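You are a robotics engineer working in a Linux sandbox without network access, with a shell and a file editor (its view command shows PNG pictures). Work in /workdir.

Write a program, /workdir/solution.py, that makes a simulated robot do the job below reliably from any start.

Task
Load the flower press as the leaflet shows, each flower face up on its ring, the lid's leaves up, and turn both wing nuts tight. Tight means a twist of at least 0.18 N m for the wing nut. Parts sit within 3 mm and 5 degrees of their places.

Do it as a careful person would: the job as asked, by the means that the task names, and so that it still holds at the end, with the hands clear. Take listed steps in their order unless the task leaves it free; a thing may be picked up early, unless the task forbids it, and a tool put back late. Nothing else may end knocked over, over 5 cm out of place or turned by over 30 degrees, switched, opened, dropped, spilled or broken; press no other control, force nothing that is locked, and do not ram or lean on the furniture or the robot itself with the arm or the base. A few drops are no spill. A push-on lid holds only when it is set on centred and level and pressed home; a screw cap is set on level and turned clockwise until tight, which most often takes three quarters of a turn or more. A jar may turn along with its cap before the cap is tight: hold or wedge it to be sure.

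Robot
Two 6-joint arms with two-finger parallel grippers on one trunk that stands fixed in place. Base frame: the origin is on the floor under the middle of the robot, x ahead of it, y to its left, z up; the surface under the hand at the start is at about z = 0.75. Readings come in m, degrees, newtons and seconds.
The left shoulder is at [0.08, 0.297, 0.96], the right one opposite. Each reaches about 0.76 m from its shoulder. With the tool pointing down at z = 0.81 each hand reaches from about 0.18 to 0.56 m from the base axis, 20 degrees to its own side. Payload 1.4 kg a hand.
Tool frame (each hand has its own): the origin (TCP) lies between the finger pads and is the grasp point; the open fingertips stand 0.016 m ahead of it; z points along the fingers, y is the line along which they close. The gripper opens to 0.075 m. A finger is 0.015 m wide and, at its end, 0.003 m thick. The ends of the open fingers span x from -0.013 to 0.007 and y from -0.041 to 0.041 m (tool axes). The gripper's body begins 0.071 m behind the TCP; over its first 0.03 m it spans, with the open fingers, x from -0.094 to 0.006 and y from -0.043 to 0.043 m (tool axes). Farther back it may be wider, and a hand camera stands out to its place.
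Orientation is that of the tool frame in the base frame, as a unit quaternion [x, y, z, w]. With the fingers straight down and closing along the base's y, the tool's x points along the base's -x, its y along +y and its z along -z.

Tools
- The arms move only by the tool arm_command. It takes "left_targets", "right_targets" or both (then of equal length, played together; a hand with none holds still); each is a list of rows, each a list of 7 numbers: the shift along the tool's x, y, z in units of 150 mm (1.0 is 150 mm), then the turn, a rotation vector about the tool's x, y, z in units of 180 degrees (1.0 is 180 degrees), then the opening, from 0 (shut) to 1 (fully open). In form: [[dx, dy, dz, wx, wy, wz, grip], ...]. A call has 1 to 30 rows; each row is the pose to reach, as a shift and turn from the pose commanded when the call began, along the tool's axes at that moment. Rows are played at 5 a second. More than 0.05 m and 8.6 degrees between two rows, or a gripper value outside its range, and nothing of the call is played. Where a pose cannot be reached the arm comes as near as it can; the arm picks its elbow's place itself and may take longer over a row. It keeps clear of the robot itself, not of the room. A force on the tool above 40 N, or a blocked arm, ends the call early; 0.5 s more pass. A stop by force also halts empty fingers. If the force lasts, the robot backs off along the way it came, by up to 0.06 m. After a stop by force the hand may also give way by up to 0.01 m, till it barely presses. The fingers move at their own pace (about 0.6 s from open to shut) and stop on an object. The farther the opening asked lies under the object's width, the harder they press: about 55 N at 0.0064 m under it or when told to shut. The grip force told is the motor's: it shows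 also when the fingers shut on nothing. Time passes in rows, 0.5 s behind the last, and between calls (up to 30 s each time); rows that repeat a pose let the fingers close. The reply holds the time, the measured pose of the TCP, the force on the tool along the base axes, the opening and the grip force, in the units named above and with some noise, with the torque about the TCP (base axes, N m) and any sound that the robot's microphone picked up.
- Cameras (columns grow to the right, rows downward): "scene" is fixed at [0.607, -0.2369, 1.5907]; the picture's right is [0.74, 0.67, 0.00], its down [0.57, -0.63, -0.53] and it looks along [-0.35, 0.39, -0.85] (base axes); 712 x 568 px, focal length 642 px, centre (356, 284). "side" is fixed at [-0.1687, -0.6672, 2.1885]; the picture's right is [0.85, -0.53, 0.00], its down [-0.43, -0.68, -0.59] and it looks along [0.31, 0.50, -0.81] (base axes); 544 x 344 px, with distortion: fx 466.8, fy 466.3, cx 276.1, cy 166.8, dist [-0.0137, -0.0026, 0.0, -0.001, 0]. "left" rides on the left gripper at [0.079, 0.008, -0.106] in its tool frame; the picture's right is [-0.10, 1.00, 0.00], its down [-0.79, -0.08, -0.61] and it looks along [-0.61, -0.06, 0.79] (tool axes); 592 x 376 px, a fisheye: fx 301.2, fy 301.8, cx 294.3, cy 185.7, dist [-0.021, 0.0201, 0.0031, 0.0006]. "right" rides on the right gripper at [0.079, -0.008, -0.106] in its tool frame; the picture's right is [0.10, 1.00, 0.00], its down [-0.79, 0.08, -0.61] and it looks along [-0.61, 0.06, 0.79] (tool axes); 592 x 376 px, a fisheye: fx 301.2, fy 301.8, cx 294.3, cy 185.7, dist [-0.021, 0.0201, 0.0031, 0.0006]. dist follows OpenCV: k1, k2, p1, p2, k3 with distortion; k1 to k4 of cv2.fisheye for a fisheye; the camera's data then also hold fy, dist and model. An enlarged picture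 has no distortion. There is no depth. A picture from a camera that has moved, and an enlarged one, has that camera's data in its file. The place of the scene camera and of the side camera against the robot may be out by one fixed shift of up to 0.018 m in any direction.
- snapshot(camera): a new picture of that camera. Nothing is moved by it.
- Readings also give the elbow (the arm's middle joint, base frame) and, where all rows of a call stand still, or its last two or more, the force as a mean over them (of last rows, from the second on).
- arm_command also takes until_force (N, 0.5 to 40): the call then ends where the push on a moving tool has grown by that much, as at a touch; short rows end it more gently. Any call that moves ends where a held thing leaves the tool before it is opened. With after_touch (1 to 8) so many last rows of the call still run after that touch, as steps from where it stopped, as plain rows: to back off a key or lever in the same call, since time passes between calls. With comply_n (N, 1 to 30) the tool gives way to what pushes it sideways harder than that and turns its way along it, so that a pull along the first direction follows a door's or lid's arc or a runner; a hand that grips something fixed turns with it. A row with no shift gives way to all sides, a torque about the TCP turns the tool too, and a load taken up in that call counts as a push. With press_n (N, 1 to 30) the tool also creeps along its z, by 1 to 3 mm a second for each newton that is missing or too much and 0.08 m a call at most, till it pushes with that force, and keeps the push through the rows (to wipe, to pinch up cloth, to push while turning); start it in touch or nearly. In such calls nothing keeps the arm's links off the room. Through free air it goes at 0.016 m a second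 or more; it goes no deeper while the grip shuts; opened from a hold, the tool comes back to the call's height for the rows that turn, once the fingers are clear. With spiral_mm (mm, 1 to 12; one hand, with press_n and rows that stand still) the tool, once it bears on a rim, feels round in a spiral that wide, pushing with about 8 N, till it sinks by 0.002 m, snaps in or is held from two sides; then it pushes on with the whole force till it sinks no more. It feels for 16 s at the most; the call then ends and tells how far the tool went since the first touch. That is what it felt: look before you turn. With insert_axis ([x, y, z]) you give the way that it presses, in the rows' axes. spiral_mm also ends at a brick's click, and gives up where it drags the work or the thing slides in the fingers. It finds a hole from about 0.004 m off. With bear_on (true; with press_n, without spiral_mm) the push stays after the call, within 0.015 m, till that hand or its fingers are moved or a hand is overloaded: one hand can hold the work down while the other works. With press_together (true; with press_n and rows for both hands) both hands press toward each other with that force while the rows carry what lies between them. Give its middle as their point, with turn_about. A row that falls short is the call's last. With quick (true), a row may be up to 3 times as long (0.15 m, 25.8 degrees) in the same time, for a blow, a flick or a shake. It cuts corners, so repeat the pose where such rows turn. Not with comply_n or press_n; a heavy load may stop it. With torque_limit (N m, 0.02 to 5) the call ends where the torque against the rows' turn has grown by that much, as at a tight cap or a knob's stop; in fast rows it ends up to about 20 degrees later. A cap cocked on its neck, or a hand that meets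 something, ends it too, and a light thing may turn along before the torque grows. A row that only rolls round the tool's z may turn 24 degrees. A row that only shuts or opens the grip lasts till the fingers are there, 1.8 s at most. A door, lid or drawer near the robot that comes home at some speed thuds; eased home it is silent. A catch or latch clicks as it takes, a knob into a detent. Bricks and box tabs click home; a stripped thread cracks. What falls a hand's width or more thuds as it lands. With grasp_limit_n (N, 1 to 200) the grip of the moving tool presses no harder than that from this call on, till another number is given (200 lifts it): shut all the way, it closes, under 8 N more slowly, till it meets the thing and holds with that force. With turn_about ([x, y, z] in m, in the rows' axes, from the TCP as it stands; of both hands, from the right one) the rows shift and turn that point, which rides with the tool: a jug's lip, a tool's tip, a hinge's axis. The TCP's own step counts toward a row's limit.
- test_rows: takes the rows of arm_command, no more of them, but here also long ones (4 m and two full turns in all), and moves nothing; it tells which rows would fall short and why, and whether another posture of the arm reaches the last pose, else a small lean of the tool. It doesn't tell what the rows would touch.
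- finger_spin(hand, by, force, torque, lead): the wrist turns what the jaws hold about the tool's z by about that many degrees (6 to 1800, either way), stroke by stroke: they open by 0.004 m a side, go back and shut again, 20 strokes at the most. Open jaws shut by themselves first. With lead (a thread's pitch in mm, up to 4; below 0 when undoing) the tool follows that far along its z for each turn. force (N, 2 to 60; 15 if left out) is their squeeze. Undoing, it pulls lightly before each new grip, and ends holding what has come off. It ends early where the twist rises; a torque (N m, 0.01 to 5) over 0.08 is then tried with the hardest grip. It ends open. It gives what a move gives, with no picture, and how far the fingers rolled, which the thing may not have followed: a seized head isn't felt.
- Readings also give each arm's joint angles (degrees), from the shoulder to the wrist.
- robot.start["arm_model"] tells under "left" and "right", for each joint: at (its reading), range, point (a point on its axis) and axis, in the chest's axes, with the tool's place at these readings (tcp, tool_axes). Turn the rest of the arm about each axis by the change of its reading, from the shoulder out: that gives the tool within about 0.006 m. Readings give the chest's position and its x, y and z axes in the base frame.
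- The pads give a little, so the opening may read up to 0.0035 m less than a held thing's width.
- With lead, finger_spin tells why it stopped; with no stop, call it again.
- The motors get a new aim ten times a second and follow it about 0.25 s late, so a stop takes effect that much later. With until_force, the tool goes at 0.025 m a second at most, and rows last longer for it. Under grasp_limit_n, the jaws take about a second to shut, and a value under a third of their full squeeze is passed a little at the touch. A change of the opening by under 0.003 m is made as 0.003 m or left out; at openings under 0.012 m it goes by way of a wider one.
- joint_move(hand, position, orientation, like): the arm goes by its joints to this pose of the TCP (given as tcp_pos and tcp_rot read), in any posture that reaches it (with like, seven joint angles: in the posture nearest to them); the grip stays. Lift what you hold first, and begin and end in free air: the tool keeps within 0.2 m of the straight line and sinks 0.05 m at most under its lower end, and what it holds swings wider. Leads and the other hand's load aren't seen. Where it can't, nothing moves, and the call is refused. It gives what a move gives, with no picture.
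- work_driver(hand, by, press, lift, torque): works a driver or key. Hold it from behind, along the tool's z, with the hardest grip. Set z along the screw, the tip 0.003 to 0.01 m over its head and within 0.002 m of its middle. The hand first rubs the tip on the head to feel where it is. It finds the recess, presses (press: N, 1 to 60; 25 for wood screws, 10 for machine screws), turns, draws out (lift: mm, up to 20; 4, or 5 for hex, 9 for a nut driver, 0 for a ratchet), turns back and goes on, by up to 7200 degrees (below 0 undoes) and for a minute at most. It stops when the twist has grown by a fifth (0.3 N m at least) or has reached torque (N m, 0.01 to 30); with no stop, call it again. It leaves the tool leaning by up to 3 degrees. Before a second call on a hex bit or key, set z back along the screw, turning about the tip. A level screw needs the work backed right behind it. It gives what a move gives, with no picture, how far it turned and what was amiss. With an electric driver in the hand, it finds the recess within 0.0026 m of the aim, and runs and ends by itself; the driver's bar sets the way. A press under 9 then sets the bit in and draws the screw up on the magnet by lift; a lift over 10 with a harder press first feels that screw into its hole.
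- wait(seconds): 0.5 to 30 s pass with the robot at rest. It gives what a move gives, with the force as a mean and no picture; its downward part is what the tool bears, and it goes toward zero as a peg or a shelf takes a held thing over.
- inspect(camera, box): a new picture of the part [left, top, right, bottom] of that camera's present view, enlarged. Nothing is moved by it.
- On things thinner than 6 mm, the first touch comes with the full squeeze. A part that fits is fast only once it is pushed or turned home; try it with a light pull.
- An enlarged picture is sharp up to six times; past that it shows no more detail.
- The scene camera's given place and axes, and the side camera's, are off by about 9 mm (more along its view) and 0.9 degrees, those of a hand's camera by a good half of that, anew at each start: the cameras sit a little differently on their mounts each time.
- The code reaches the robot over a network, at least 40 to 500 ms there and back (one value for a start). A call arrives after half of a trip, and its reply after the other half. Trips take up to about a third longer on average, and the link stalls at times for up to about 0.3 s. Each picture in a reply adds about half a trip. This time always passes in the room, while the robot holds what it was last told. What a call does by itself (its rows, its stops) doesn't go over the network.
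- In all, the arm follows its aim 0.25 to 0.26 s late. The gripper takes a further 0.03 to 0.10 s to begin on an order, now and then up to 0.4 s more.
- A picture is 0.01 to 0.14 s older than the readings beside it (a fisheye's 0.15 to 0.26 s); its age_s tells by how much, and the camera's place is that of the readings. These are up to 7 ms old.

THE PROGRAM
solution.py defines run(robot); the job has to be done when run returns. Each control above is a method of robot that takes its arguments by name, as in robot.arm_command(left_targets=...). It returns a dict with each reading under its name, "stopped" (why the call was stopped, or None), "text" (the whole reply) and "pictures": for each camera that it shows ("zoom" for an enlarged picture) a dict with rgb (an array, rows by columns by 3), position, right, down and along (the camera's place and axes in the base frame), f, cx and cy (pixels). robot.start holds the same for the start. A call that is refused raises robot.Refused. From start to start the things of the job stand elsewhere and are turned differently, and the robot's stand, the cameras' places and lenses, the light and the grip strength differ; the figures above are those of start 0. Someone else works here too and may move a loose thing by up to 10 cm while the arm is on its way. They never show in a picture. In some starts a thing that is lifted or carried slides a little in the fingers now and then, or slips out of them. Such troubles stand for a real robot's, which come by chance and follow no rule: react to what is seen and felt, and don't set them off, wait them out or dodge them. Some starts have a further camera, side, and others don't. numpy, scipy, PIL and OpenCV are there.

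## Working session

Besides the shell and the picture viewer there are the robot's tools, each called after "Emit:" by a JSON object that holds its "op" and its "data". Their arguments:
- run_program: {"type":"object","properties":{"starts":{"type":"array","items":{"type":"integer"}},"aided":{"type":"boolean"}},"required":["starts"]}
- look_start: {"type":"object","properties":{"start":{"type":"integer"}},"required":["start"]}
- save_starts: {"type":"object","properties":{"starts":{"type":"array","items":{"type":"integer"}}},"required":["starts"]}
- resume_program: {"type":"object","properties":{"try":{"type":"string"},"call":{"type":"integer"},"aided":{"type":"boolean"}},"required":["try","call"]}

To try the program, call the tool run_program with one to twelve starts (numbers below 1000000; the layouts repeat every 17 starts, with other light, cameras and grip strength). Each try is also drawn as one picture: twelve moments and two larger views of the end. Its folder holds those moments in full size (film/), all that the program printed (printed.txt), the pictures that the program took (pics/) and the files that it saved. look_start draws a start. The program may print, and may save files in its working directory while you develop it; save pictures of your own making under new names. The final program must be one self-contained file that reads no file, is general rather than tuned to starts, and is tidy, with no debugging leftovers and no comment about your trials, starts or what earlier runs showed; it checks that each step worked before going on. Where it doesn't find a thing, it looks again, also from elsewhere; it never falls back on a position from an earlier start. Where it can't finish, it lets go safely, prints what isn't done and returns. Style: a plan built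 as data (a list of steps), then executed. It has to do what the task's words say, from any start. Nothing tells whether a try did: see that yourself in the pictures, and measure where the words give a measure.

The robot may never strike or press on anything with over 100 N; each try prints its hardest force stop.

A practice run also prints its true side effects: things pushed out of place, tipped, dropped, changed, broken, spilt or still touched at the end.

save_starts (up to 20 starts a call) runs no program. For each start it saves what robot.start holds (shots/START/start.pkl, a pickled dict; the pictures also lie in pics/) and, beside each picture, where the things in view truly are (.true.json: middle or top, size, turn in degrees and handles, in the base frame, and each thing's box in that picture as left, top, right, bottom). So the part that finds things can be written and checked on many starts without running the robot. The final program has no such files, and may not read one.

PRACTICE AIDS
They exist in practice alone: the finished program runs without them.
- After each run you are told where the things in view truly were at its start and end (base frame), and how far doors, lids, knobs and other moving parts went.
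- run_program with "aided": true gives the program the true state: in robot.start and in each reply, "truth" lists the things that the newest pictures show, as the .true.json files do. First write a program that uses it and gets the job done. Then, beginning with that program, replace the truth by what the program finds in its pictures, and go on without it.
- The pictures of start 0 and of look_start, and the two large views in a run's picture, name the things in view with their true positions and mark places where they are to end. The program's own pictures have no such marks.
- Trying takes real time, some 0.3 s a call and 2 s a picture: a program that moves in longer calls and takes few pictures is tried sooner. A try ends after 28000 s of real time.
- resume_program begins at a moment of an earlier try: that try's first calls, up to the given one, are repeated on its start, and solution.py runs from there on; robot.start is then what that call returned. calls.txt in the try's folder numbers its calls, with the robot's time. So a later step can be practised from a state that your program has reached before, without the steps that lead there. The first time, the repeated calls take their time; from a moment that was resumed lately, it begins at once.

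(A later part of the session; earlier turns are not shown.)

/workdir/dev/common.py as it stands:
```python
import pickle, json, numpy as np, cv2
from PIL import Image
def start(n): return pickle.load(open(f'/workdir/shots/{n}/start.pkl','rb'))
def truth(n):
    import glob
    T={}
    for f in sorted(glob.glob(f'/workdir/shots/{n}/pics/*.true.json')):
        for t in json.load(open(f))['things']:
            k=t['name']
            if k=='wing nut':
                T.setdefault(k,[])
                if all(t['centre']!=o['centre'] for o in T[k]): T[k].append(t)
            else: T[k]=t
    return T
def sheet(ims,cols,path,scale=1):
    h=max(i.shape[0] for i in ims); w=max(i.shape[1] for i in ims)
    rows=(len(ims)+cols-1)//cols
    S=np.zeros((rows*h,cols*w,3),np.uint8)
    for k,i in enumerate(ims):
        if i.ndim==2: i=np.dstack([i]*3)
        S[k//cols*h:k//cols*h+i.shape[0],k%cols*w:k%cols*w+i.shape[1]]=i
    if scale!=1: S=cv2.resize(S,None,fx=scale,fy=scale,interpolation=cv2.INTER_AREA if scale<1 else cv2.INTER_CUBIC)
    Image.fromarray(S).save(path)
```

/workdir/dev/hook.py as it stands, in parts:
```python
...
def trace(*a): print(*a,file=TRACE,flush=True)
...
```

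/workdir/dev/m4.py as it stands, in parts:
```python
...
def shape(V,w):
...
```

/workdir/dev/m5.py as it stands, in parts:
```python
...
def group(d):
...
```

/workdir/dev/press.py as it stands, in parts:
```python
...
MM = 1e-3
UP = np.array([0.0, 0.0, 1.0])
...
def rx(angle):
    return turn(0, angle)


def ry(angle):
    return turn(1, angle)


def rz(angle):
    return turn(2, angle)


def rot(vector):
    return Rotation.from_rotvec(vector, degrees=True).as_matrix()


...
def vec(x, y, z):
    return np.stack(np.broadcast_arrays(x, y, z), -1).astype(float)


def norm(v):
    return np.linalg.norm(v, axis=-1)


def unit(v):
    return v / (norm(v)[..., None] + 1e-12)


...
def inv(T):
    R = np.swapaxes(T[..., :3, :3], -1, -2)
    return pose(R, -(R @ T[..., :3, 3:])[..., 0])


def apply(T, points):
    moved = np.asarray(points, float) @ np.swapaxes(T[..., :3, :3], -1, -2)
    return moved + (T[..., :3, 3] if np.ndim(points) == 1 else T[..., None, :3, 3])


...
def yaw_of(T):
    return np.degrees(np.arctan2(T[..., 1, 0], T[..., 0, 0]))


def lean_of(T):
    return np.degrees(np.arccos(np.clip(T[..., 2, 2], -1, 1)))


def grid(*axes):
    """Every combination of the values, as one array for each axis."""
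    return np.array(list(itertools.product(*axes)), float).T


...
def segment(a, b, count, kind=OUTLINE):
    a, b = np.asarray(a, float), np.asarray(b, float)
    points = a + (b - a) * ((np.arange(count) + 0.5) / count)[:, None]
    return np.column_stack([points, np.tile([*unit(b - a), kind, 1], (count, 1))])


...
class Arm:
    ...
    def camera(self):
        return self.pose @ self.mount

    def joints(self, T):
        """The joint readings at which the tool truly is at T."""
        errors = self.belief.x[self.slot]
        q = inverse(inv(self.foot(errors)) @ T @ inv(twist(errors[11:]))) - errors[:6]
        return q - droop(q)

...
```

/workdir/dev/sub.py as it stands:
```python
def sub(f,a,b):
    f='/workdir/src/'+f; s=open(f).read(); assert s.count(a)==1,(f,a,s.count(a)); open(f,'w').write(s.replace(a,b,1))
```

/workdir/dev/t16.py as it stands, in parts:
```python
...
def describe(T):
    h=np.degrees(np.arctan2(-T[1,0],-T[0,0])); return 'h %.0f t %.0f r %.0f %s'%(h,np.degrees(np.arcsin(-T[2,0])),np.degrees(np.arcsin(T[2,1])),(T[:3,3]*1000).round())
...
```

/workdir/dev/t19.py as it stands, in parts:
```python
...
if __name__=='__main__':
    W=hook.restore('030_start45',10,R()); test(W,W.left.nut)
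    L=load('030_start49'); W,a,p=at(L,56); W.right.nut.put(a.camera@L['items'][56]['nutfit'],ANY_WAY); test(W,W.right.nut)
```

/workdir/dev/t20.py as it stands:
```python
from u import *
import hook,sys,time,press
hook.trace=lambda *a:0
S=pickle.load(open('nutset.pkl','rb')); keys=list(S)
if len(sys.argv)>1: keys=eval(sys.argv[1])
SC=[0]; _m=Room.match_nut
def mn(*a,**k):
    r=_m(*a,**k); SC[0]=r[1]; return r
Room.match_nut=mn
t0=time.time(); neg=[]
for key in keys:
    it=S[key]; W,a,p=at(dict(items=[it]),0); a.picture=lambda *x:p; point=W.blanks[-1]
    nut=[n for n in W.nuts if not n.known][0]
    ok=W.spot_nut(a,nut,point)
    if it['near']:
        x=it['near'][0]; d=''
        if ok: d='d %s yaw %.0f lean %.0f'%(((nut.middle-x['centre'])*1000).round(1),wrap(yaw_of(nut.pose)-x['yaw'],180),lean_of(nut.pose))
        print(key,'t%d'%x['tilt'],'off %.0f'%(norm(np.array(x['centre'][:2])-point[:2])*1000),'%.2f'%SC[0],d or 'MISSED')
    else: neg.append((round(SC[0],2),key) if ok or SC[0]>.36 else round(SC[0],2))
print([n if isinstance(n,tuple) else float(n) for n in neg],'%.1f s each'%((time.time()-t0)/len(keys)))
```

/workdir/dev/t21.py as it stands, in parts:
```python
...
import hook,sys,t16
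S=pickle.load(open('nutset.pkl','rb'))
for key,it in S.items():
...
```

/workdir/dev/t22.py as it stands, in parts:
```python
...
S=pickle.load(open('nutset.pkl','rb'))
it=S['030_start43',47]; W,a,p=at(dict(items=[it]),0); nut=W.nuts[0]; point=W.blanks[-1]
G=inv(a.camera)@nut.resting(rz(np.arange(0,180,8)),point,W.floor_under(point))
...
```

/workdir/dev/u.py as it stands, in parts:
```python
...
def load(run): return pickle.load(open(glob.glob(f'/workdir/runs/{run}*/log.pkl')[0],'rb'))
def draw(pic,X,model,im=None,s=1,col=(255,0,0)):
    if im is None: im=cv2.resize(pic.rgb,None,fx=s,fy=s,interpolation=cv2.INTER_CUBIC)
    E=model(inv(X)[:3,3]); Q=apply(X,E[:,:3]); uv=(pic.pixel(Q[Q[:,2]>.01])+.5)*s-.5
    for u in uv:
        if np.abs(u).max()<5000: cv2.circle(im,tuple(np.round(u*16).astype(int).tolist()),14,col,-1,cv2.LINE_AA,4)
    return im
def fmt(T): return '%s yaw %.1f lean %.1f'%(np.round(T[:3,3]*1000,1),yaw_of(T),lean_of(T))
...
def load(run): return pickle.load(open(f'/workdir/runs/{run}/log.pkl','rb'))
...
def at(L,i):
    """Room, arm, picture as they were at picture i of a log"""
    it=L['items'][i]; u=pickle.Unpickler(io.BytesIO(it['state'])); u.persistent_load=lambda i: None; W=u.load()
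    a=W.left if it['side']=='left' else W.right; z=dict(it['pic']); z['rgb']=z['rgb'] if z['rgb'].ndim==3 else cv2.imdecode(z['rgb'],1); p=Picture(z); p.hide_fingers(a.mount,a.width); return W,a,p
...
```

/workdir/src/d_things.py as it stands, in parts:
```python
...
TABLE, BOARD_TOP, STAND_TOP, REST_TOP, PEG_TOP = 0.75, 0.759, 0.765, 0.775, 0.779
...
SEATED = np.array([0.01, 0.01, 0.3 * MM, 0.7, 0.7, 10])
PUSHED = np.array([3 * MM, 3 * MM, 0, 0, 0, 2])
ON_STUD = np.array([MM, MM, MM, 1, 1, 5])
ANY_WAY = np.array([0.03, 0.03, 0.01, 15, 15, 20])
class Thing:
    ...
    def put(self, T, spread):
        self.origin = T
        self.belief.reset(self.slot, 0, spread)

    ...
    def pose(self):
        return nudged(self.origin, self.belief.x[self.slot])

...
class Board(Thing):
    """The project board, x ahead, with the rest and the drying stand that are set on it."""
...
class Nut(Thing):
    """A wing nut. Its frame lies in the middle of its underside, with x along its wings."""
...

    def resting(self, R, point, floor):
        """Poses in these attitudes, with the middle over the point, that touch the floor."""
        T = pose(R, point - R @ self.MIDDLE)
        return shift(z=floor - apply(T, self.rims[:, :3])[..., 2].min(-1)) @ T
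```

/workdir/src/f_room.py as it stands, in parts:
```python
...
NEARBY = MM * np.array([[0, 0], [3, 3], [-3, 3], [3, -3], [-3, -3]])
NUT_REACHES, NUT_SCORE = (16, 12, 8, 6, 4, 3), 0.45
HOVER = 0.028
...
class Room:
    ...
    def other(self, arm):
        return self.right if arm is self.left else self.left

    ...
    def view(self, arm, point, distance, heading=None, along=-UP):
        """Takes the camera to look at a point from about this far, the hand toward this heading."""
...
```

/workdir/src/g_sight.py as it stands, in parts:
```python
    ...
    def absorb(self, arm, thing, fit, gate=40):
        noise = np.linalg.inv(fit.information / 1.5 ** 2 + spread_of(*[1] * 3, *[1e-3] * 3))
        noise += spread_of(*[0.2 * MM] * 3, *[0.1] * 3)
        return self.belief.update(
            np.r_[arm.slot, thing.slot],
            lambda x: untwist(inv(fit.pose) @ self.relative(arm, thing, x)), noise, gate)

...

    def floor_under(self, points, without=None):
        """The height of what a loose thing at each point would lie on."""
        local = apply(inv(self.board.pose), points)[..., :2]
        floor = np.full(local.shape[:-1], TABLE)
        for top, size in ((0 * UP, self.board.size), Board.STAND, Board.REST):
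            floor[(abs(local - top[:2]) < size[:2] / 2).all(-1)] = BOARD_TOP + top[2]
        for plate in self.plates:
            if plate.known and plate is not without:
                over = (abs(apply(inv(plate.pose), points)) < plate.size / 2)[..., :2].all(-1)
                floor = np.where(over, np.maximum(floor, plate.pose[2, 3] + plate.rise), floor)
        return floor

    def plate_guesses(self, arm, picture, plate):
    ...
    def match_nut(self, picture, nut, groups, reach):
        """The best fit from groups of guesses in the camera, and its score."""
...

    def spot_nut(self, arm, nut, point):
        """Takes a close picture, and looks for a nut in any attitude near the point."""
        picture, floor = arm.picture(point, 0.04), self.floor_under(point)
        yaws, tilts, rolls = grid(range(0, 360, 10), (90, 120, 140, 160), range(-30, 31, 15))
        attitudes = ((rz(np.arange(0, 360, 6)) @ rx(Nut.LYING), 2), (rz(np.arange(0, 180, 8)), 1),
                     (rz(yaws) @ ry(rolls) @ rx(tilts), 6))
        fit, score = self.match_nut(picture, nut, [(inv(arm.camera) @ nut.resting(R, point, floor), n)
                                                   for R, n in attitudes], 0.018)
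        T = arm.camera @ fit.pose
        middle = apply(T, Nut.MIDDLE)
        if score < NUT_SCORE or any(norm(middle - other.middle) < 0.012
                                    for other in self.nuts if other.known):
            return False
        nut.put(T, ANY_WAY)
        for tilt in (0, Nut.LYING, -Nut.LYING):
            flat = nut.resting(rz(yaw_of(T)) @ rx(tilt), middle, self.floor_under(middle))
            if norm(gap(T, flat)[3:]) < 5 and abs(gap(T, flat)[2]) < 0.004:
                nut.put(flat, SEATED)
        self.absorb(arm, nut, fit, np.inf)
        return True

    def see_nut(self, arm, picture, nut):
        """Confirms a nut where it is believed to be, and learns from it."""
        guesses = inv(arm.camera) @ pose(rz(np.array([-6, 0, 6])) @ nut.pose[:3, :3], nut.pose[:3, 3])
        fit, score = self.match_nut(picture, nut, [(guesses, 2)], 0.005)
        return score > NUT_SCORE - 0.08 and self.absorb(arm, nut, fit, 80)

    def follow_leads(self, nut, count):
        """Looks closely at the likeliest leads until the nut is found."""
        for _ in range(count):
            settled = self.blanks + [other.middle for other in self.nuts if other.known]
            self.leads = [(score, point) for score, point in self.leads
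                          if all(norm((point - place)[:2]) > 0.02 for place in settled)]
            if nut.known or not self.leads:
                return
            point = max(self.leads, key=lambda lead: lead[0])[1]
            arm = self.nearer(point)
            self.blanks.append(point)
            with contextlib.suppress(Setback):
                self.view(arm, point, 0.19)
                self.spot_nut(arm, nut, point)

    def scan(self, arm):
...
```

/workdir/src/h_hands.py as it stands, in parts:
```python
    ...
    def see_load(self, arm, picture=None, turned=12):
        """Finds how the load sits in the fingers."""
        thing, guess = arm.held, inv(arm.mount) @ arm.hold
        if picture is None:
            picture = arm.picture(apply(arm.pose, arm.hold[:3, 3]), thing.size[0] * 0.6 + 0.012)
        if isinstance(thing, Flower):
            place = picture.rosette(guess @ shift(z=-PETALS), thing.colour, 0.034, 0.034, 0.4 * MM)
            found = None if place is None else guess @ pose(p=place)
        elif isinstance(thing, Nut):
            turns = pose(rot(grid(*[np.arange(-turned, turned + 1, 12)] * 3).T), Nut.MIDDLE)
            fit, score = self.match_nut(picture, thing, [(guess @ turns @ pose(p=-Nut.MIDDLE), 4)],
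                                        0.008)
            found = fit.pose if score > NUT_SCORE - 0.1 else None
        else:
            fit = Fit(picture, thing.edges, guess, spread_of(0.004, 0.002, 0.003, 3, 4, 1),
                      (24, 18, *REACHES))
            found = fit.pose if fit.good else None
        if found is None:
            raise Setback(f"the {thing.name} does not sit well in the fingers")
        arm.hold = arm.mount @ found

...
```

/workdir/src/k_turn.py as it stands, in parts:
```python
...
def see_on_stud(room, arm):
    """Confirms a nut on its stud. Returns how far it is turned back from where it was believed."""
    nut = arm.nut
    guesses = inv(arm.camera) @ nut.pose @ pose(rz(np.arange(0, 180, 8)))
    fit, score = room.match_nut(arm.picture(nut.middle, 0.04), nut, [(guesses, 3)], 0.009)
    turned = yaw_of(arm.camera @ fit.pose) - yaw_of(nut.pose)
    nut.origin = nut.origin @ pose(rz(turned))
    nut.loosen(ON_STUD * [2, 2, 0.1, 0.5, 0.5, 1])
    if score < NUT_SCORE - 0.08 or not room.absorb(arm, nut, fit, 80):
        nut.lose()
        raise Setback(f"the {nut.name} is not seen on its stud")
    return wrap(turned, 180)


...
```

View /workdir/v/a.png

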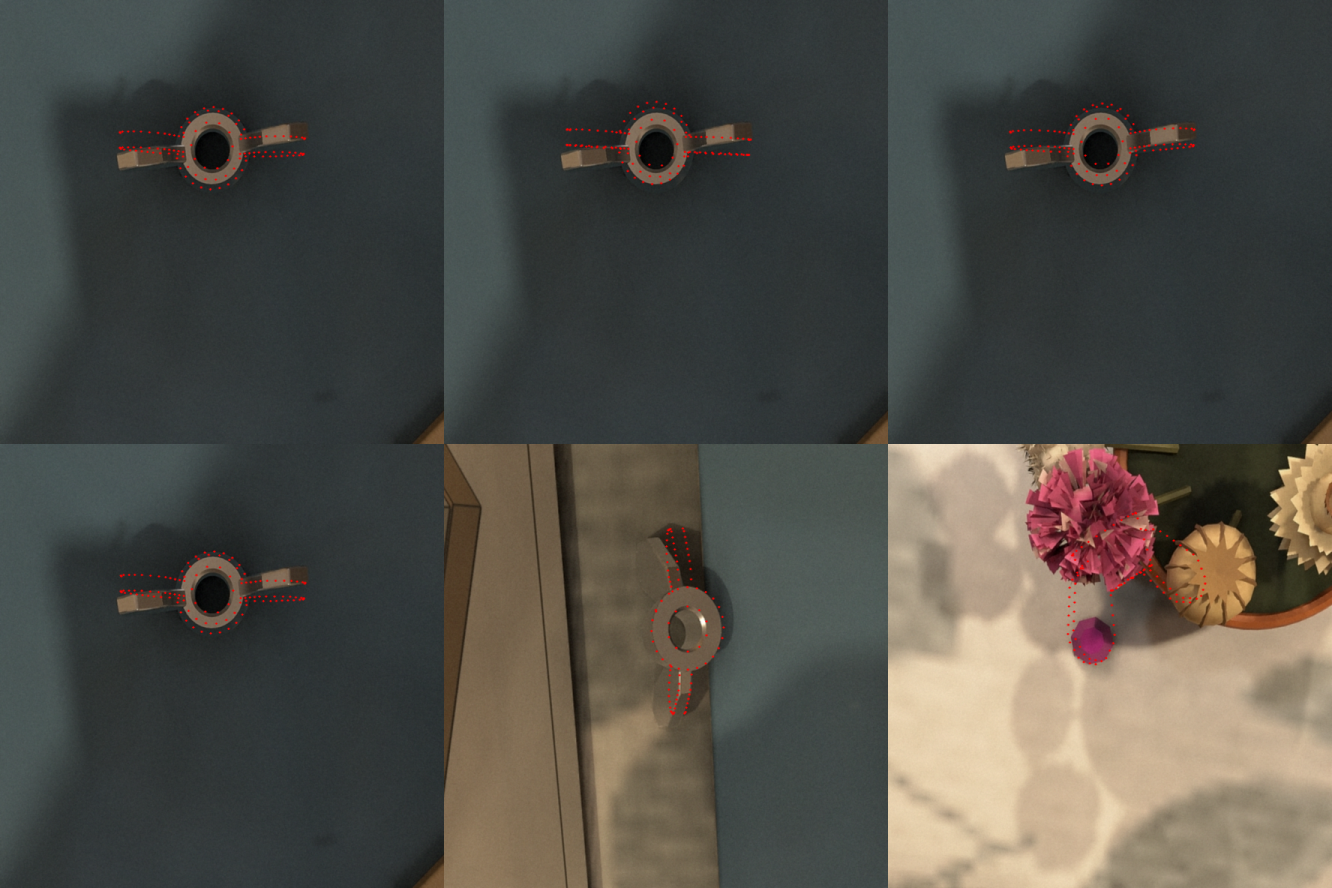

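```bash
cd /workdir/dev && cat > ed.py <<'E'
from sub import sub
sub('g_sight.py','''    def floor_under(self, points, without=None):
        """The height of what a loose thing at each point would lie on."""
        local = apply(inv(self.board.pose), points)[..., :2]
        floor = np.full(local.shape[:-1], TABLE)
        for top, size in ((0 * UP, self.board.size), Board.STAND, Board.REST):
            floor[(abs(local - top[:2]) < size[:2] / 2).all(-1)] = BOARD_TOP + top[2]
        for plate in self.plates:
            if plate.known and plate is not without:
                over = (abs(apply(inv(plate.pose), points)) < plate.size / 2)[..., :2].all(-1)
                floor = np.where(over, np.maximum(floor, plate.pose[2, 3] + plate.rise), floor)
        return floor
''','''    def floor_under(self, points, without=None, rim=0.0):
        """The height of what a loose thing at each point would lie on, were that wider by a rim."""
        local = apply(inv(self.board.pose), points)[..., :2]
        floor = np.full(local.shape[:-1], TABLE)
        for top, size in ((0 * UP, self.board.size), Board.STAND, Board.REST):
            floor[(abs(local - top[:2]) < size[:2] / 2 + rim).all(-1)] = BOARD_TOP + top[2]
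        for plate in self.plates:
            if plate.known and plate is not without:
                inside = abs(apply(inv(plate.pose), points)) < plate.size / 2 + rim
                top = np.maximum(floor, plate.pose[2, 3] + plate.rise)
                floor = np.where(inside[..., :2].all(-1), top, floor)
        return floor
''')
s=open('/workdir/src/g_sight.py').read()
a=s.index('    def spot_nut('); b=s.index('    def see_nut(')
s=s[:a]+'''    def spot_nut(self, arm, nut, point):
        """Looks closely for a nut in any attitude near the point. Returns the score of the best."""
        picture, floor = arm.picture(point, 0.04), self.floor_under(point)
        yaws, tilts, rolls = grid(range(0, 360, 10), (90, 120, 140, 160), range(-30, 31, 15))
        attitudes = ((rz(np.arange(0, 360, 6)) @ rx(Nut.LYING), 2), (rz(np.arange(0, 180, 6)), 3),
                     (rz(yaws) @ ry(rolls) @ rx(tilts), 6))
        groups = [(inv(arm.camera) @ nut.resting(R, point, floor), count) for R, count in attitudes]
        fit, score = self.match_nut(picture, nut, groups, 0.018)
        if GLIMPSED < score < NUT_SCORE + 0.1:
            again = self.match_nut(picture, nut, [(nut.variants(fit.pose, 24), 6)], 0.006)
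            fit, score = max((fit, score), again, key=lambda found: found[1])
        T = arm.camera @ fit.pose
        middle = apply(T, Nut.MIDDLE)
        if any(norm(middle - other.middle) < 0.012 for other in self.nuts if other.known):
            return 0
        if score > NUT_SCORE:
            standing = lean_of(T) < 12
            T = pose(rz(yaw_of(T))) if standing else pose(T[:3, :3])
            sight = np.arange(-0.015, 0.015, 0.2 * MM)[:, None] * unit(middle - arm.camera[:3, 3])
            poses = pose(T[:3, :3], middle + sight - apply(T, Nut.MIDDLE))
            rims = apply(poses, nut.rims[:, :3])
            afloat = (rims[..., 2] > self.floor_under(rims, rim=-2.5 * MM)).all(1)
            if afloat[0] and not afloat.all():
                nut.put(poses[afloat.argmin()], SEATED if standing else LEANING)
            else:
                nut.put(arm.camera @ fit.pose, ANY_WAY)
            self.absorb(arm, nut, fit, np.inf)
        return score

'''+s[b:]
open('/workdir/src/g_sight.py','w').write(s)
sub('g_sight.py','''            with contextlib.suppress(Setback):
                self.view(arm, point, 0.19)
                self.spot_nut(arm, nut, point)
''','''            for along in (-UP, unit(vec(0.4, -0.3 * arm.sign, -1))):
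                with contextlib.suppress(Setback):
                    self.view(arm, point, 0.19, along=along)
                    if not GLIMPSED < self.spot_nut(arm, nut, point) <= NUT_SCORE:
                        break
''')
sub('g_sight.py','score > NUT_SCORE - 0.08 and','score > CONFIRMED and')
sub('k_turn.py','score < NUT_SCORE - 0.08 or','score < CONFIRMED or')
sub('h_hands.py','''            turns = pose(rot(grid(*[np.arange(-turned, turned + 1, 12)] * 3).T), Nut.MIDDLE)
            fit, score = self.match_nut(picture, thing, [(guess @ turns @ pose(p=-Nut.MIDDLE), 4)],
                                        0.008)
            found = fit.pose if score > NUT_SCORE - 0.1 else None''','''            fit, score = self.match_nut(picture, thing, [(thing.variants(guess, turned), 4)], 0.008)
            found = fit.pose if score > CONFIRMED else None''')
sub('f_room.py','NUT_REACHES, NUT_SCORE = (16, 12, 8, 6, 4, 3), 0.45','NUT_REACHES = (16, 12, 8, 6, 4, 3)\nGLIMPSED, CONFIRMED, NUT_SCORE = 0.33, 0.37, 0.5')
sub('d_things.py','''    def resting(self''','''    def variants(self, T, turned):
        """Poses that are turned from T about the middle, by up to this angle about each axis."""
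        turns = rot(grid(*[np.arange(-turned, turned + 1, 12)] * 3).T)
        return T @ pose(turns, self.MIDDLE) @ pose(p=-self.MIDDLE)

    def resting(self''')
sub('d_things.py','PUSHED =','LEANING = np.array([0.01, 0.01, 0.5 * MM, 3, 3, 10])\nPUSHED =')
E
python3 ed.py && ../build.sh && sed -i 's/    ok=W.spot_nut(a,nut,point)/    SC[0]=W.spot_nut(a,nut,point); ok=nut.known/' t20.py && python3 t20.py | awk '{printf "%s\n",$0}' | cut -c1-400 | sed "s/'030_start//; s/',//" 
```

```text
(36 6) t112 off 8 0.66 d [-5.  -3.4  0.1] yaw -0 lean 113
(36 7) t112 off 11 0.57 d [-3.8 -1.3  0.4] yaw 2 lean 109
(36 41) t0 off 13 0.64 d [-3.2 -2.9 -0.3] yaw -1 lean 0
(36 44) t0 off 2 0.61 d [-3.3 -1.  -0.3] yaw -0 lean 1
(36 47) t0 off 5 0.67 d [-4.9 -3.5 -0.3] yaw -0 lean 1
(37 6) t112 off 11 0.71 d [10.4 -2.9  0.4] yaw -0 lean 112
(37 7) t112 off 11 0.75 d [11.3 -2.4  0.1] yaw -0 lean 112
(37 41) t0 off 15 0.70 d [12.9 -1.2 -0.2] yaw -0 lean 0
(37 44) t0 off 17 0.71 d [10.6 -4.1 -0.3] yaw 0 lean 3
(41 7) t136 off 10 0.66 d [3.5 2.6 0.6] yaw 0 lean 136
(41 8) t112 off 2 0.69 d [ 2.4  4.  -0.2] yaw 0 lean 113
(41 49) t0 off 13 0.63 d [ 3.3  2.6 -0.3] yaw 0 lean 2
(41 151) t52 off 33 0.03 MISSED
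(41 202) t51 off 35 0.03 MISSED
(41 237) t136 off 35 0.27 MISSED
(42 6) t133 off 14 0.66 d [-0.2  0.6 -0.7] yaw -1 lean 133
(42 7) t112 off 4 0.66 d [0.2 1.2 0. ] yaw -0 lean 112
(42 41) t132 off 1 0.67 d [ 2.   1.1 -0.9] yaw -0 lean 133
(42 43) t132 off 2 0.69 d [ 1.9  1.3 -0.7] yaw 0 lean 132
(42 45) t132 off 2 0.68 d [2.  1.5 0.1] yaw 1 lean 132
(42 47) t132 off 2 0.69 d [1.8 1.4 0.1] yaw 0 lean 132
(43 6) t112 off 19 0.75 d [13.3  0.4  0. ] yaw -1 lean 112
(43 7) t136 off 17 0.67 d [15.   3.6  0.4] yaw 0 lean 136
(43 47) t0 off 21 0.65 d [14.3  1.3 -0.2] yaw -1 lean 1
(43 99) t0 off 21 0.66 d [14.1  0.2 -0.2] yaw -0 lean 0
(43 102) t101 off 26 0.74 d [15.2  0.5  0.3] yaw -0 lean 100
(43 105) t0 off 15 0.65 d [15.8  1.4 -0.1] yaw 0 lean 0
(43 108) t0 off 17 0.67 d [15.3  0.1 -0.2] yaw -0 lean 0
(44 6) t120 off 12 0.67 d [ 1.5 -3.6 -0.3] yaw -0 lean 120
(44 7) t112 off 6 0.73 d [ 0.3 -4.4 -0.2] yaw -0 lean 113
(44 63) t0 off 8 0.66 d [ 1.5 -3.4 -0.2] yaw 0 lean 0
(44 66) t101 off 5 0.73 d [ 0.3 -3.1  0.2] yaw 0 lean 101
(44 69) t0 off 5 0.71 d [ 1.4 -2.3 -0.3] yaw -1 lean 0
(45 6) t112 off 8 0.77 d [ 7.4  3.2 -0.1] yaw 0 lean 113
(45 14) t148 off 10 0.52 d [2.  0.6 2.6] yaw 7 lean 169
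(46 6) t123 off 15 0.75 d [-8.8  0.6 -0.8] yaw 0 lean 124
(46 8) t90 off 16 0.60 d [-7.  -2.5  0.3] yaw -1 lean 90
(47 7) t123 off 6 0.58 d [-0.6  2.2  3.6] yaw -0 lean 123
(47 8) t112 off 6 0.70 d [0.3 3.3 0.3] yaw 0 lean 112
(47 43) t101 off 5 0.73 d [1.3 4.1 0.4] yaw 0 lean 101
(47 48) t0 off 2 0.61 d [ 0.3  3.8 -0.3] yaw 0 lean 0
(47 51) t101 off 2 0.68 d [0.4 2.3 0.4] yaw -0 lean 101
(47 54) t0 off 4 0.67 d [ 0.7  2.3 -0.3] yaw -0 lean 0
(49 6) t112 off 4 0.71 d [-5.2  0.5  0.1] yaw -0 lean 112
(49 13) t141 off 10 0.70 d [ 4.1  0.3 -0.4] yaw -1 lean 140
(49 54) t0 off 4 0.64 d [-5.1  0.1 -0.3] yaw -1 lean 1
(49 56) t140 off 4 0.66 d [-12.5   0.4  -0.4] yaw -0 lean 141
(50 6) t112 off 5 0.65 d [-7.2 -3.8  0.1] yaw -1 lean 113
(50 9) t112 off 7 0.75 d [-7.9 -2.7 -0.1] yaw -0 lean 112
(57 6) t112 off 6 0.77 d [ 8.7  2.9 -0. ] yaw 0 lean 113
(57 7) t112 off 10 0.64 d [ 7.9 -0.5  0.3] yaw 0 lean 112
(57 39) t112 off 9 0.77 d [8.5 2.5 0.1] yaw 0 lean 113
(57 42) t0 off 14 0.62 d [ 9.2  3.5 -0.3] yaw 0 lean 0
(57 45) t101 off 8 0.70 d [8.2 0.8 0.3] yaw -0 lean 100
(57 48) t0 off 8 0.64 d [ 8.   0.9 -0.3] yaw 0 lean 2
(57 51) t0 off 9 0.70 d [ 7.1  0.7 -0.3] yaw 1 lean 1
(57 54) t0 off 9 0.65 d [ 8.4  1.2 -0.2] yaw 1 lean 0
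[0.28, 0.04, 0.05, 0.02, 0.27, 0.31, 0.2, 0.27, 0.25, 0.27, 0.2, 0.2, 0.31, 0.34, 0.33, 0.25, 0.3, (np.float64(0.4), (46 7)), 0.27, 0.06, 0.32, 0.28, 0.27, 0.32, 0.32, 0.34, (np.float64(0.39), ('030_start50', 8))] 4.5 s each
```

```bash
cd /workdir/dev && cat > t22.py <<'E'
from u import *
import hook,sys,t16
S=pickle.load(open('nutset.pkl','rb')); ims=[]; K=np.repeat([1000,1],3)
for key in (('030_start49',13),('030_start49',56),('030_start45',14),('030_start47',7)):
    it=S[key]; W,a,p=at(dict(items=[it]),0); nut=W.nuts[0]
    print(key,a.side,t16.describe(a.pose),a.joints(a.pose).round(),W.belief.x[a.slot][:6],np.sqrt(np.diag(W.belief.P))[a.slot][:6],fmt(W.board.pose))
    im=draw(p,inv(a.camera)@W.board.pose,W.board.edges); 
    X=W.board.pose; E=np.vstack([segment((sx*.17,-.35,0),(sx*.17,.35,0),300) for sx in (-1,1)]+[segment((-.17,sy*.35,0),(.17,sy*.35,0),150) for sy in (-1,1)])
    im=draw(p,inv(a.camera)@X,lambda e:E,im); ims.append(im)
sheet(ims,2,'/workdir/v/a.png',1)
E
python3 t22.py; grep -a -A3 'pic 1[0-3] ' ../runs/030_start49/trace.txt | cut -c1-150
```

```text
('030_start49', 13) right h -76 t -12 r 9 [ 593. -300.  825.] [ -9.  65.  42.  63.  14. -67.] [-0.06  0.63  0.47  5.65  0.76 -0.53] [0.36 0.38 0.43 0.44 0.16 0.21] [445.  111.7 758.9] yaw 4.1 lean 0.0
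('030_start49', 56) right h -105 t -12 r 0 [ 588. -303.  829.] [ -9.  60.  51.  62.  10. -96.] [-0.25  0.9  -0.41  6.11  0.8  -0.31] [0.33 0.3  0.24 0.22 0.12 0.14] [445.1 111.4 758.9] yaw 4.1 lean 0.0
('030_start45', 14) left h 90 t -12 r -10 [595. 110. 855.] [-12.  61.  46.  62. -12. 107.] [-0.45  0.66  0.58 -1.33  2.07 -2.79] [0.36 0.35 0.46 0.5  0.16 0.23] [425.8  18.8 759. ] yaw 2.0 lean 0.0
('030_start47', 7) left h -0 t -12 r -0 [273.  57. 842.] [-39.  34.  95.  61. -10.  40.] [-0.3   0.3   0.51 -0.9   1.63 -1.75] [0.36 0.35 0.45 0.48 0.15 0.21] [414.3 -13.7 759. ] yaw 0.2 lean 0.0
pic 10 call 28 t 87.7 right scan locate creep [-0.21 -0.67 -0.89  0.02  0.04 -0.03]
   fit board match 1.00 marked 1.00 seen 0.44 [-0.82 -1.    0.31 -0.25  0.23 -0.03]
   surprise 4.7 
   fit lid match 0.00 marked 0.00 seen 0.00 [ 0.  0.  0. -0. -0.  0.]
--
pic 11 call 31 t 94.3 left spot_nut follow_leads creep [-1.62 -0.32  0.29 -0.07 -0.08  0.03]
   nut score 0.32 match 0.41 seen 1.00 
pic 12 call 34 t 104.9 right spot_nut follow_leads creep [-0.65 -0.35 -0.59  0.02  0.02  0.06]
   nut score 0.32 match 0.34 seen 1.00 
pic 13 call 36 t 112.5 right spot_nut follow_leads creep [-1.22  2.76 -1.86 -0.32 -0.23 -0.  ]
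   nut score 0.70 match 0.90 seen 1.00 
   surprise 0.0 
t 112 c 36 Done: find all the parts.
```

View /workdir/v/a.png

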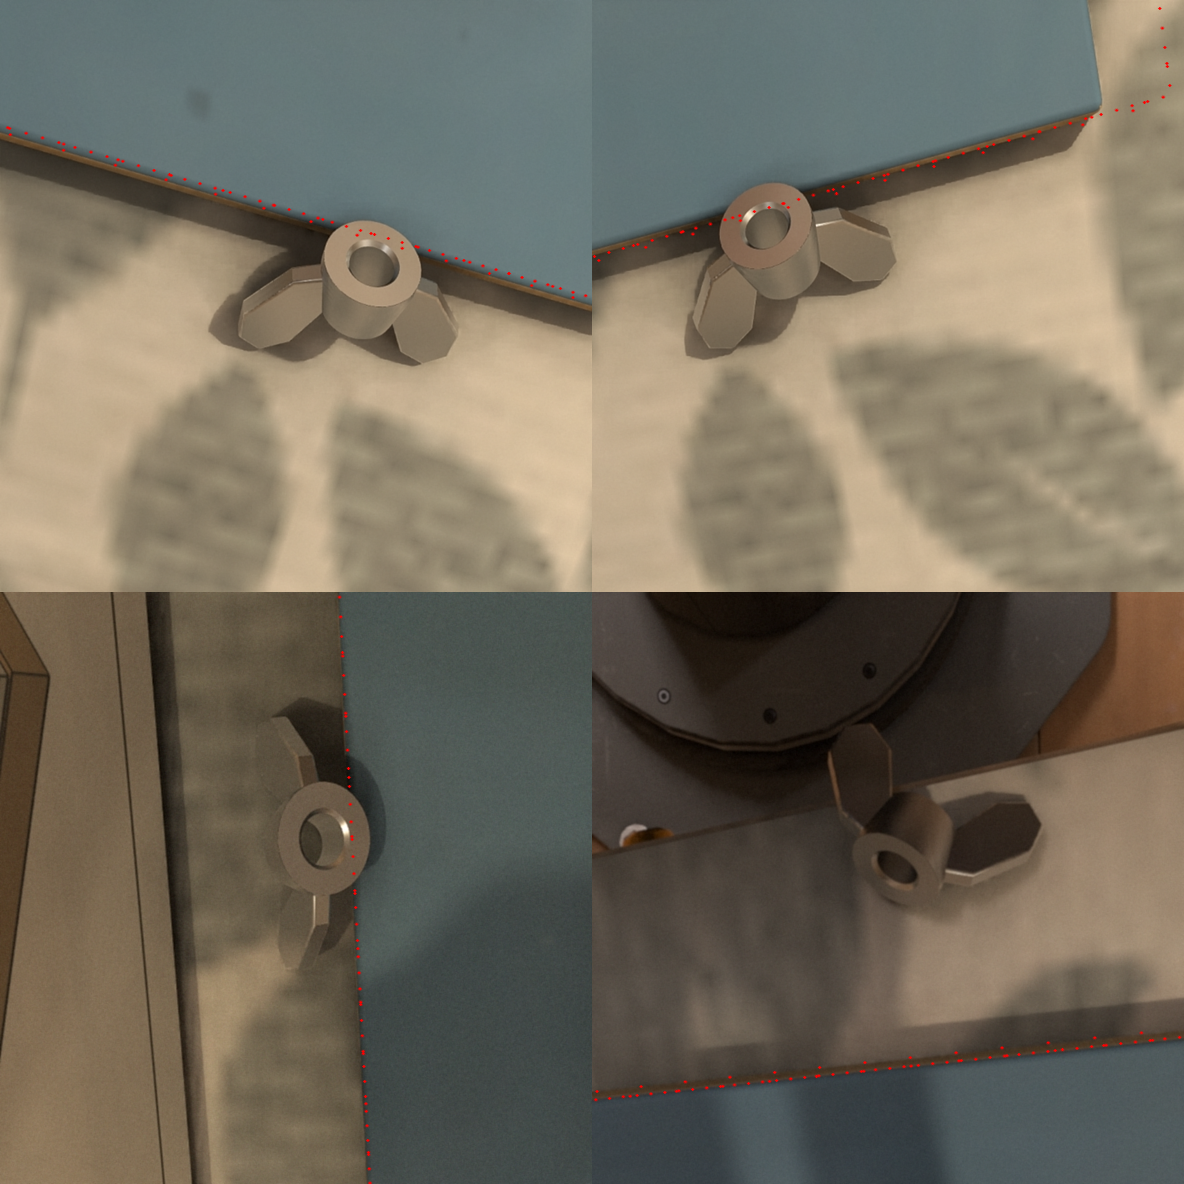

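```bash
cd /workdir && ls runs/030_start49 runs/030_start49/film; ls runs/030_start49/pics | head -70 | tr '\n' ' '; cat runs/030_start49/pics/*036*.json | head -30; sed -n '33,37p;232,240p' runs/030_start49/calls.txt; ls shots/15/pics
```

```text
runs/030_start49:
calls.txt
film
film.png
log.pkl
marks.pkl
pics
printed.txt
report.txt
solution.py
trace.txt

runs/030_start49/film:
00_0s.png
01_36s.png
02_63s.png
03_102s.png
04_130s.png
05_163s.png
06_194s.png
07_240s.png
08_282s.png
09_351s.png
10_411s.png
11_495s.png
000_left.json 000_left.png 000_right.json 000_right.png 000_scene.json 000_scene.png 000_side.json 000_side.png 003_zoom.json 003_zoom.png 006_zoom.json 006_zoom.png 009_zoom.json 009_zoom.png 013_zoom.json 013_zoom.png 016_zoom.json 016_zoom.png 018_zoom.json 018_zoom.png 022_zoom.json 022_zoom.png 025_zoom.json 025_zoom.png 029_zoom.json 029_zoom.png 033_zoom.json 033_zoom.png 037_zoom.json 037_zoom.png 041_zoom.json 041_zoom.png 045_zoom.json 045_zoom.png 048_zoom.json 048_zoom.png 052_zoom.json 052_zoom.png 061_zoom.json 061_zoom.png 068_zoom.json 068_zoom.png 071_zoom.json 071_zoom.png 075_zoom.json 075_zoom.png 081_zoom.json 081_zoom.png 083_zoom.json 083_zoom.png 091_zoom.json 091_zoom.png 096_zoom.json 096_zoom.png 100_zoom.json 100_zoom.png 110_zoom.json 110_zoom.png 116_zoom.json 116_zoom.png 119_zoom.json 119_zoom.png 126_zoom.json 126_zoom.png 136_zoom.json 136_zoom.png 138_zoom.json 138_zoom.png 147_zoom.json 147_zoom.png 33 104.9 s arm_command
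34 105.3 s inspect
35 112.5 s arm_command
36 112.9 s inspect
37 122.8 s arm_command
232 460.5 s inspect
233 468.6 s arm_command
234 471.4 s arm_command
235 471.8 s inspect
236 473.4 s arm_command
237 475.0 s arm_command
238 477.4 s arm_command
239 477.8 s inspect
240 484.2 s arm_command
000_left.json
000_left.png
000_left.true.json
000_right.json
000_right.png
000_right.true.json
000_scene.json
000_scene.png
000_scene.true.json
000_side.json
000_side.png
000_side.true.jsoncat: 'runs/030_start49/pics/*036*.json': No such file or directory
```

```bash
cd /workdir/dev && ls ../runs/030_start49/pics | tail -12 | tr '\n' ' '; python3 - <<'E'
from u import *
import json
for f in sorted(glob.glob('/workdir/runs/030_start49/pics/*zoom.json'))[-3:]: print(f[-14:],open(f).read().replace('\n','').replace('  ','')[:600])
L=load('030_start49'); ims=[]
for i in (55,):
    W,a,p=at(L,i)
    E=np.vstack([segment((sx*.17,-.35,0),(sx*.17,.35,0),300) for sx in (-1,1)]+[segment((-.17,sy*.35,0),(.17,sy*.35,0),150) for sy in (-1,1)])
    ims.append(draw(p,inv(a.camera)@W.board.pose,lambda e:E)); print(a.joints(a.pose))
ims.append(cv2.imread('/workdir/runs/030_start49/film/11_495s.png')[...,::-1].copy())
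ims.append(cv2.imread('/workdir/shots/15/pics/000_scene.png')[...,::-1].copy())
sheet(ims,3,'/workdir/v/a.png',1)
E
```

```text
249_zoom.json 249_zoom.png 252_zoom.json 252_zoom.png 260_zoom.json 260_zoom.png 269_zoom.json 269_zoom.png 272_zoom.json 272_zoom.png 276_zoom.json 276_zoom.png /269_zoom.json {"position": [0.4572, 0.0662, 0.9458], "right": [-0.6906, 0.7019, -0.1737], "down": [0.5984, 0.6897, 0.4077], "along": [0.406, 0.1776, -0.8964], "f": 1145.3, "cx": 253.1, "cy": 833.3, "age_s": 0.224}
/272_zoom.json {"position": [0.5613, -0.1161, 0.8379], "right": [0.9413, 0.3358, 0.0333], "down": [0.0409, -0.2112, 0.9765], "along": [0.335, -0.9179, -0.2126], "f": 989.6, "cx": 324.3, "cy": 552.6, "age_s": 0.177}
/276_zoom.json {"position": [0.5905, -0.2458, 0.9534], "right": [0.9806, -0.1541, 0.1207], "down": [-0.1927, -0.8671, 0.4592], "along": [0.034, -0.4736, -0.8801], "f": 1143.3, "cx": 343.3, "cy": 832.9, "age_s": 0.167}
[ 14.05  69.82  37.17  66.47 -39.57 -88.35]
```

View /workdir/v/a.png

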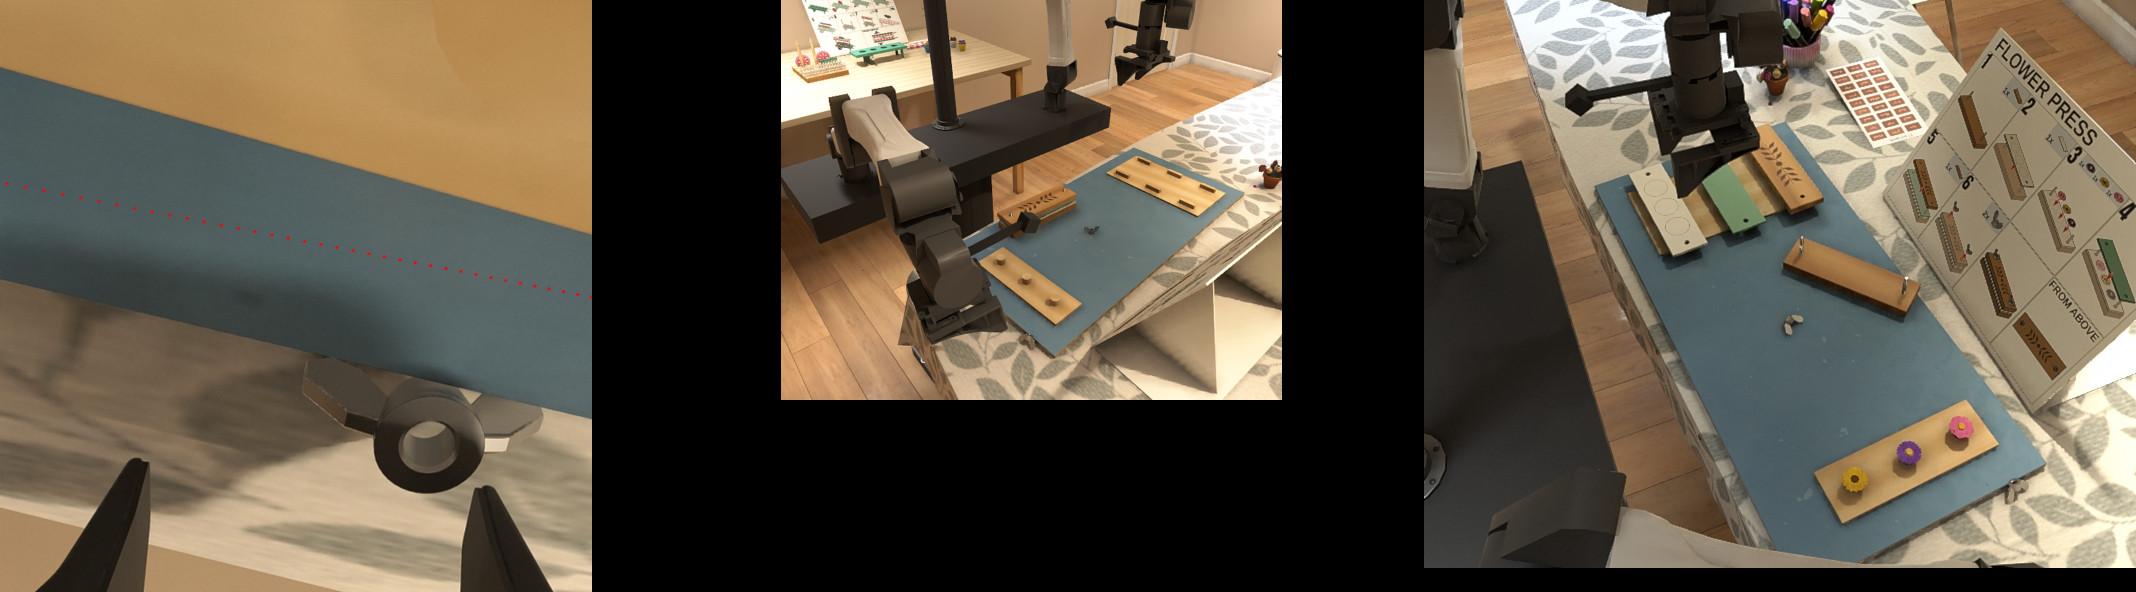

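```bash
cd /workdir/dev && cat > t23.py <<'E'
from u import *
import hook,sys,t16,re
run=sys.argv[1]; side=sys.argv[2]
L=load(run); T=open(f'/workdir/runs/{run}/trace.txt').read().split('\npic ')
for blk in T:
    m=re.match(r'(?:pic )?(\d+) call',blk)
    if not m: continue
    i=int(m.group(1))
    if L['items'][i]['side']!=side: continue
    u=pickle.Unpickler(io.BytesIO(L['items'][i]['state'])); u.persistent_load=lambda i: None; W=u.load(); a=getattr(W,side)
    print(i,L['items'][i]['tag'][:7],a.joints(a.pose).round(),W.belief.x[a.slot][:6],(W.belief.x[a.slot][6:9]*1000).round(),W.belief.x[a.slot][9:11],' '.join(re.findall(r'surprise (\S+ ?R?)',blk)))
E
python3 t23.py 030_start49 right; python3 -c "
import common,numpy as np
s=common.start(15); print(s['arm_model']['right'])"
```

```text
3 scan [30. 31. 66. 76. -7. 45.] [0.  0.7 0.7 0.  0.  0. ] [0. 0. 0.] [ 0.  -1.3] 1.9  2.4  0.0  0.0  0.0 
4 scan [ 16.  43.  54.  72.   8. -31.] [-0.09  0.85  0.8   4.75  1.12 -0.33] [17. -1. -1.] [ 0.07 -1.14] 8.7  6.3 
5 scan [51. 50. 40. 68. -0. 39.] [ 0.28  0.8   0.86  5.11  0.42 -1.08] [15. -2. -4.] [ 0.63 -1.13] 4.3  1.8  1.4  0.8  0.9 
8 spot_nu [ 13.  31. 103.  52.   1. -12.] [-0.01  0.72  0.81  5.31  0.74 -0.61] [17. -1. -5.] [ 0.51 -1.23] 
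10 scan [34. 47. 62. 77. -3. 12.] [-0.01  0.72  0.81  5.31  0.74 -0.61] [17. -1. -5.] [ 0.51 -1.23] 4.7 
12 spot_nu [ 18.  33. 101.  53.   3. -17.] [-0.06  0.63  0.47  5.65  0.76 -0.53] [17. -0. -8.] [ 0.53 -1.21] 
13 spot_nu [ -9.  65.  42.  63.  14. -67.] [-0.06  0.63  0.47  5.65  0.76 -0.53] [17. -0. -8.] [ 0.53 -1.21] 0.0 
17 find_fr [ 56.  23. 104.  33. -21. -53.] [-0.14  0.63  0.47  5.66  0.75 -0.56] [16. -0. -8.] [ 0.54 -1.22] 
23 confirm [22. 64. 42. 69. -1. 84.] [-0.09  0.63  0.47  5.67  0.75 -0.55] [16. -1. -8.] [ 0.54 -1.22] 0.1 
24 confirm [57. 49. 68. 57.  0. 49.] [-0.1   0.63  0.47  5.67  0.75 -0.55] [16. -1. -8.] [ 0.54 -1.22] 6.3 
25 confirm [58. 49. 67. 59.  0. 48.] [-0.2   0.55  0.06  5.98  0.78 -0.37] [ 16.   0. -10.] [ 0.46 -1.16] 6.1  0.0 
32 confirm [ 16.  29. 103.  43.  -1. -75.] [-0.27  0.47 -0.04  6.05  0.84 -0.27] [ 15.   0. -11.] [ 0.41 -1.14] 0.0 
33 confirm [  43.   33.   97.   45.   -0. -103.] [-0.27  0.47 -0.04  6.05  0.84 -0.27] [ 15.   0. -11.] [ 0.41 -1.14] 3.6 
34 confirm [  43.   32.   97.   47.   -0. -102.] [-0.25  0.53 -0.3   6.26  0.85 -0.32] [ 15.   0. -11.] [ 0.41 -1.13] 6.7  0.0 
38 confirm [ 14.  44.  77.  53.  -1. -74.] [-0.26  0.41 -0.27  6.35  0.84 -0.31] [ 16.   0. -13.] [ 0.44 -1.18] 0.0 
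39 confirm [ 38.  27. 107.  41.  -0. -97.] [-0.26  0.41 -0.27  6.35  0.84 -0.31] [ 16.   0. -13.] [ 0.44 -1.18] 4.2 
40 confirm [ 38.  26. 106.  43.  -0. -97.] [-0.24  0.48 -0.35  6.3   0.84 -0.32] [ 15.   0. -12.] [ 0.41 -1.14] 2.0  0.0 
41 confirm [ 34.  58.  51.  75.   9. -48.] [-0.25  0.48 -0.34  6.32  0.84 -0.31] [ 15.   0. -12.] [ 0.42 -1.17] 14.0  0.0  0.0  0.0 
52 confirm [ 32.  64.  58.  52.  30. -92.] [-0.21  0.71 -0.41  6.31  0.75 -0.36] [ 15.  -0. -12.] [ 0.59 -1.24] 13.3 
53 see_loa [ 32.  67.  55.  52.  31. -93.] [-0.26  0.91 -0.41  6.11  0.8  -0.31] [ 14.  -1. -11.] [ 0.59 -1.28] 
55 confirm [ 14.  70.  37.  66. -40. -88.] [-0.25  0.9  -0.41  6.11  0.8  -0.31] [ 14.  -1. -11.] [ 0.59 -1.28] 
56 spot_nu [ -9.  60.  51.  62.  10. -96.] [-0.25  0.9  -0.41  6.11  0.8  -0.31] [ 14.  -1. -11.] [ 0.59 -1.28] 0.0 
{'at': [-27.14, 4.92, 0.0, 100.13, 74.99, 90.64, -27.19], 'range': [[-148.0, 173.0], [-88.0, 118.0], [0.0, 0.0], [2.0, 175.0], [-88.0, 88.0], [2.0, 178.0], [-118.0, 118.0]], 'point': [[0.06, -0.3, -0.0409], [0.0778, -0.3091, 0.0], [0.0778, -0.3091, 0.0], [0.0979, -0.3194, 0.263], [0.3224, -0.4345, 0.2574], [0.3575, -0.4525, 0.1834], [0.3221, -0.4348, 0.1481]], 'axis': [[0.0, 0.0, 1.0], [0.4562, 0.8899, 0.0], [0.0, 0.0, 0.0], [0.4562, 0.8899, 0.0], [0.4562, 0.8899, 0.0], [-0.8899, 0.4562, 0.0006], [-0.0056, -0.0097, -0.9999]], 'slides': [False, False, False, False, False, False, False], 'tcp': [0.2774, -0.4361, 0.0173], 'tool_axes': [[-1.0, -0.0009, 0.0056], [-0.0009, 1.0, -0.0097], [-0.0056, -0.0097, -0.9999]]}
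```

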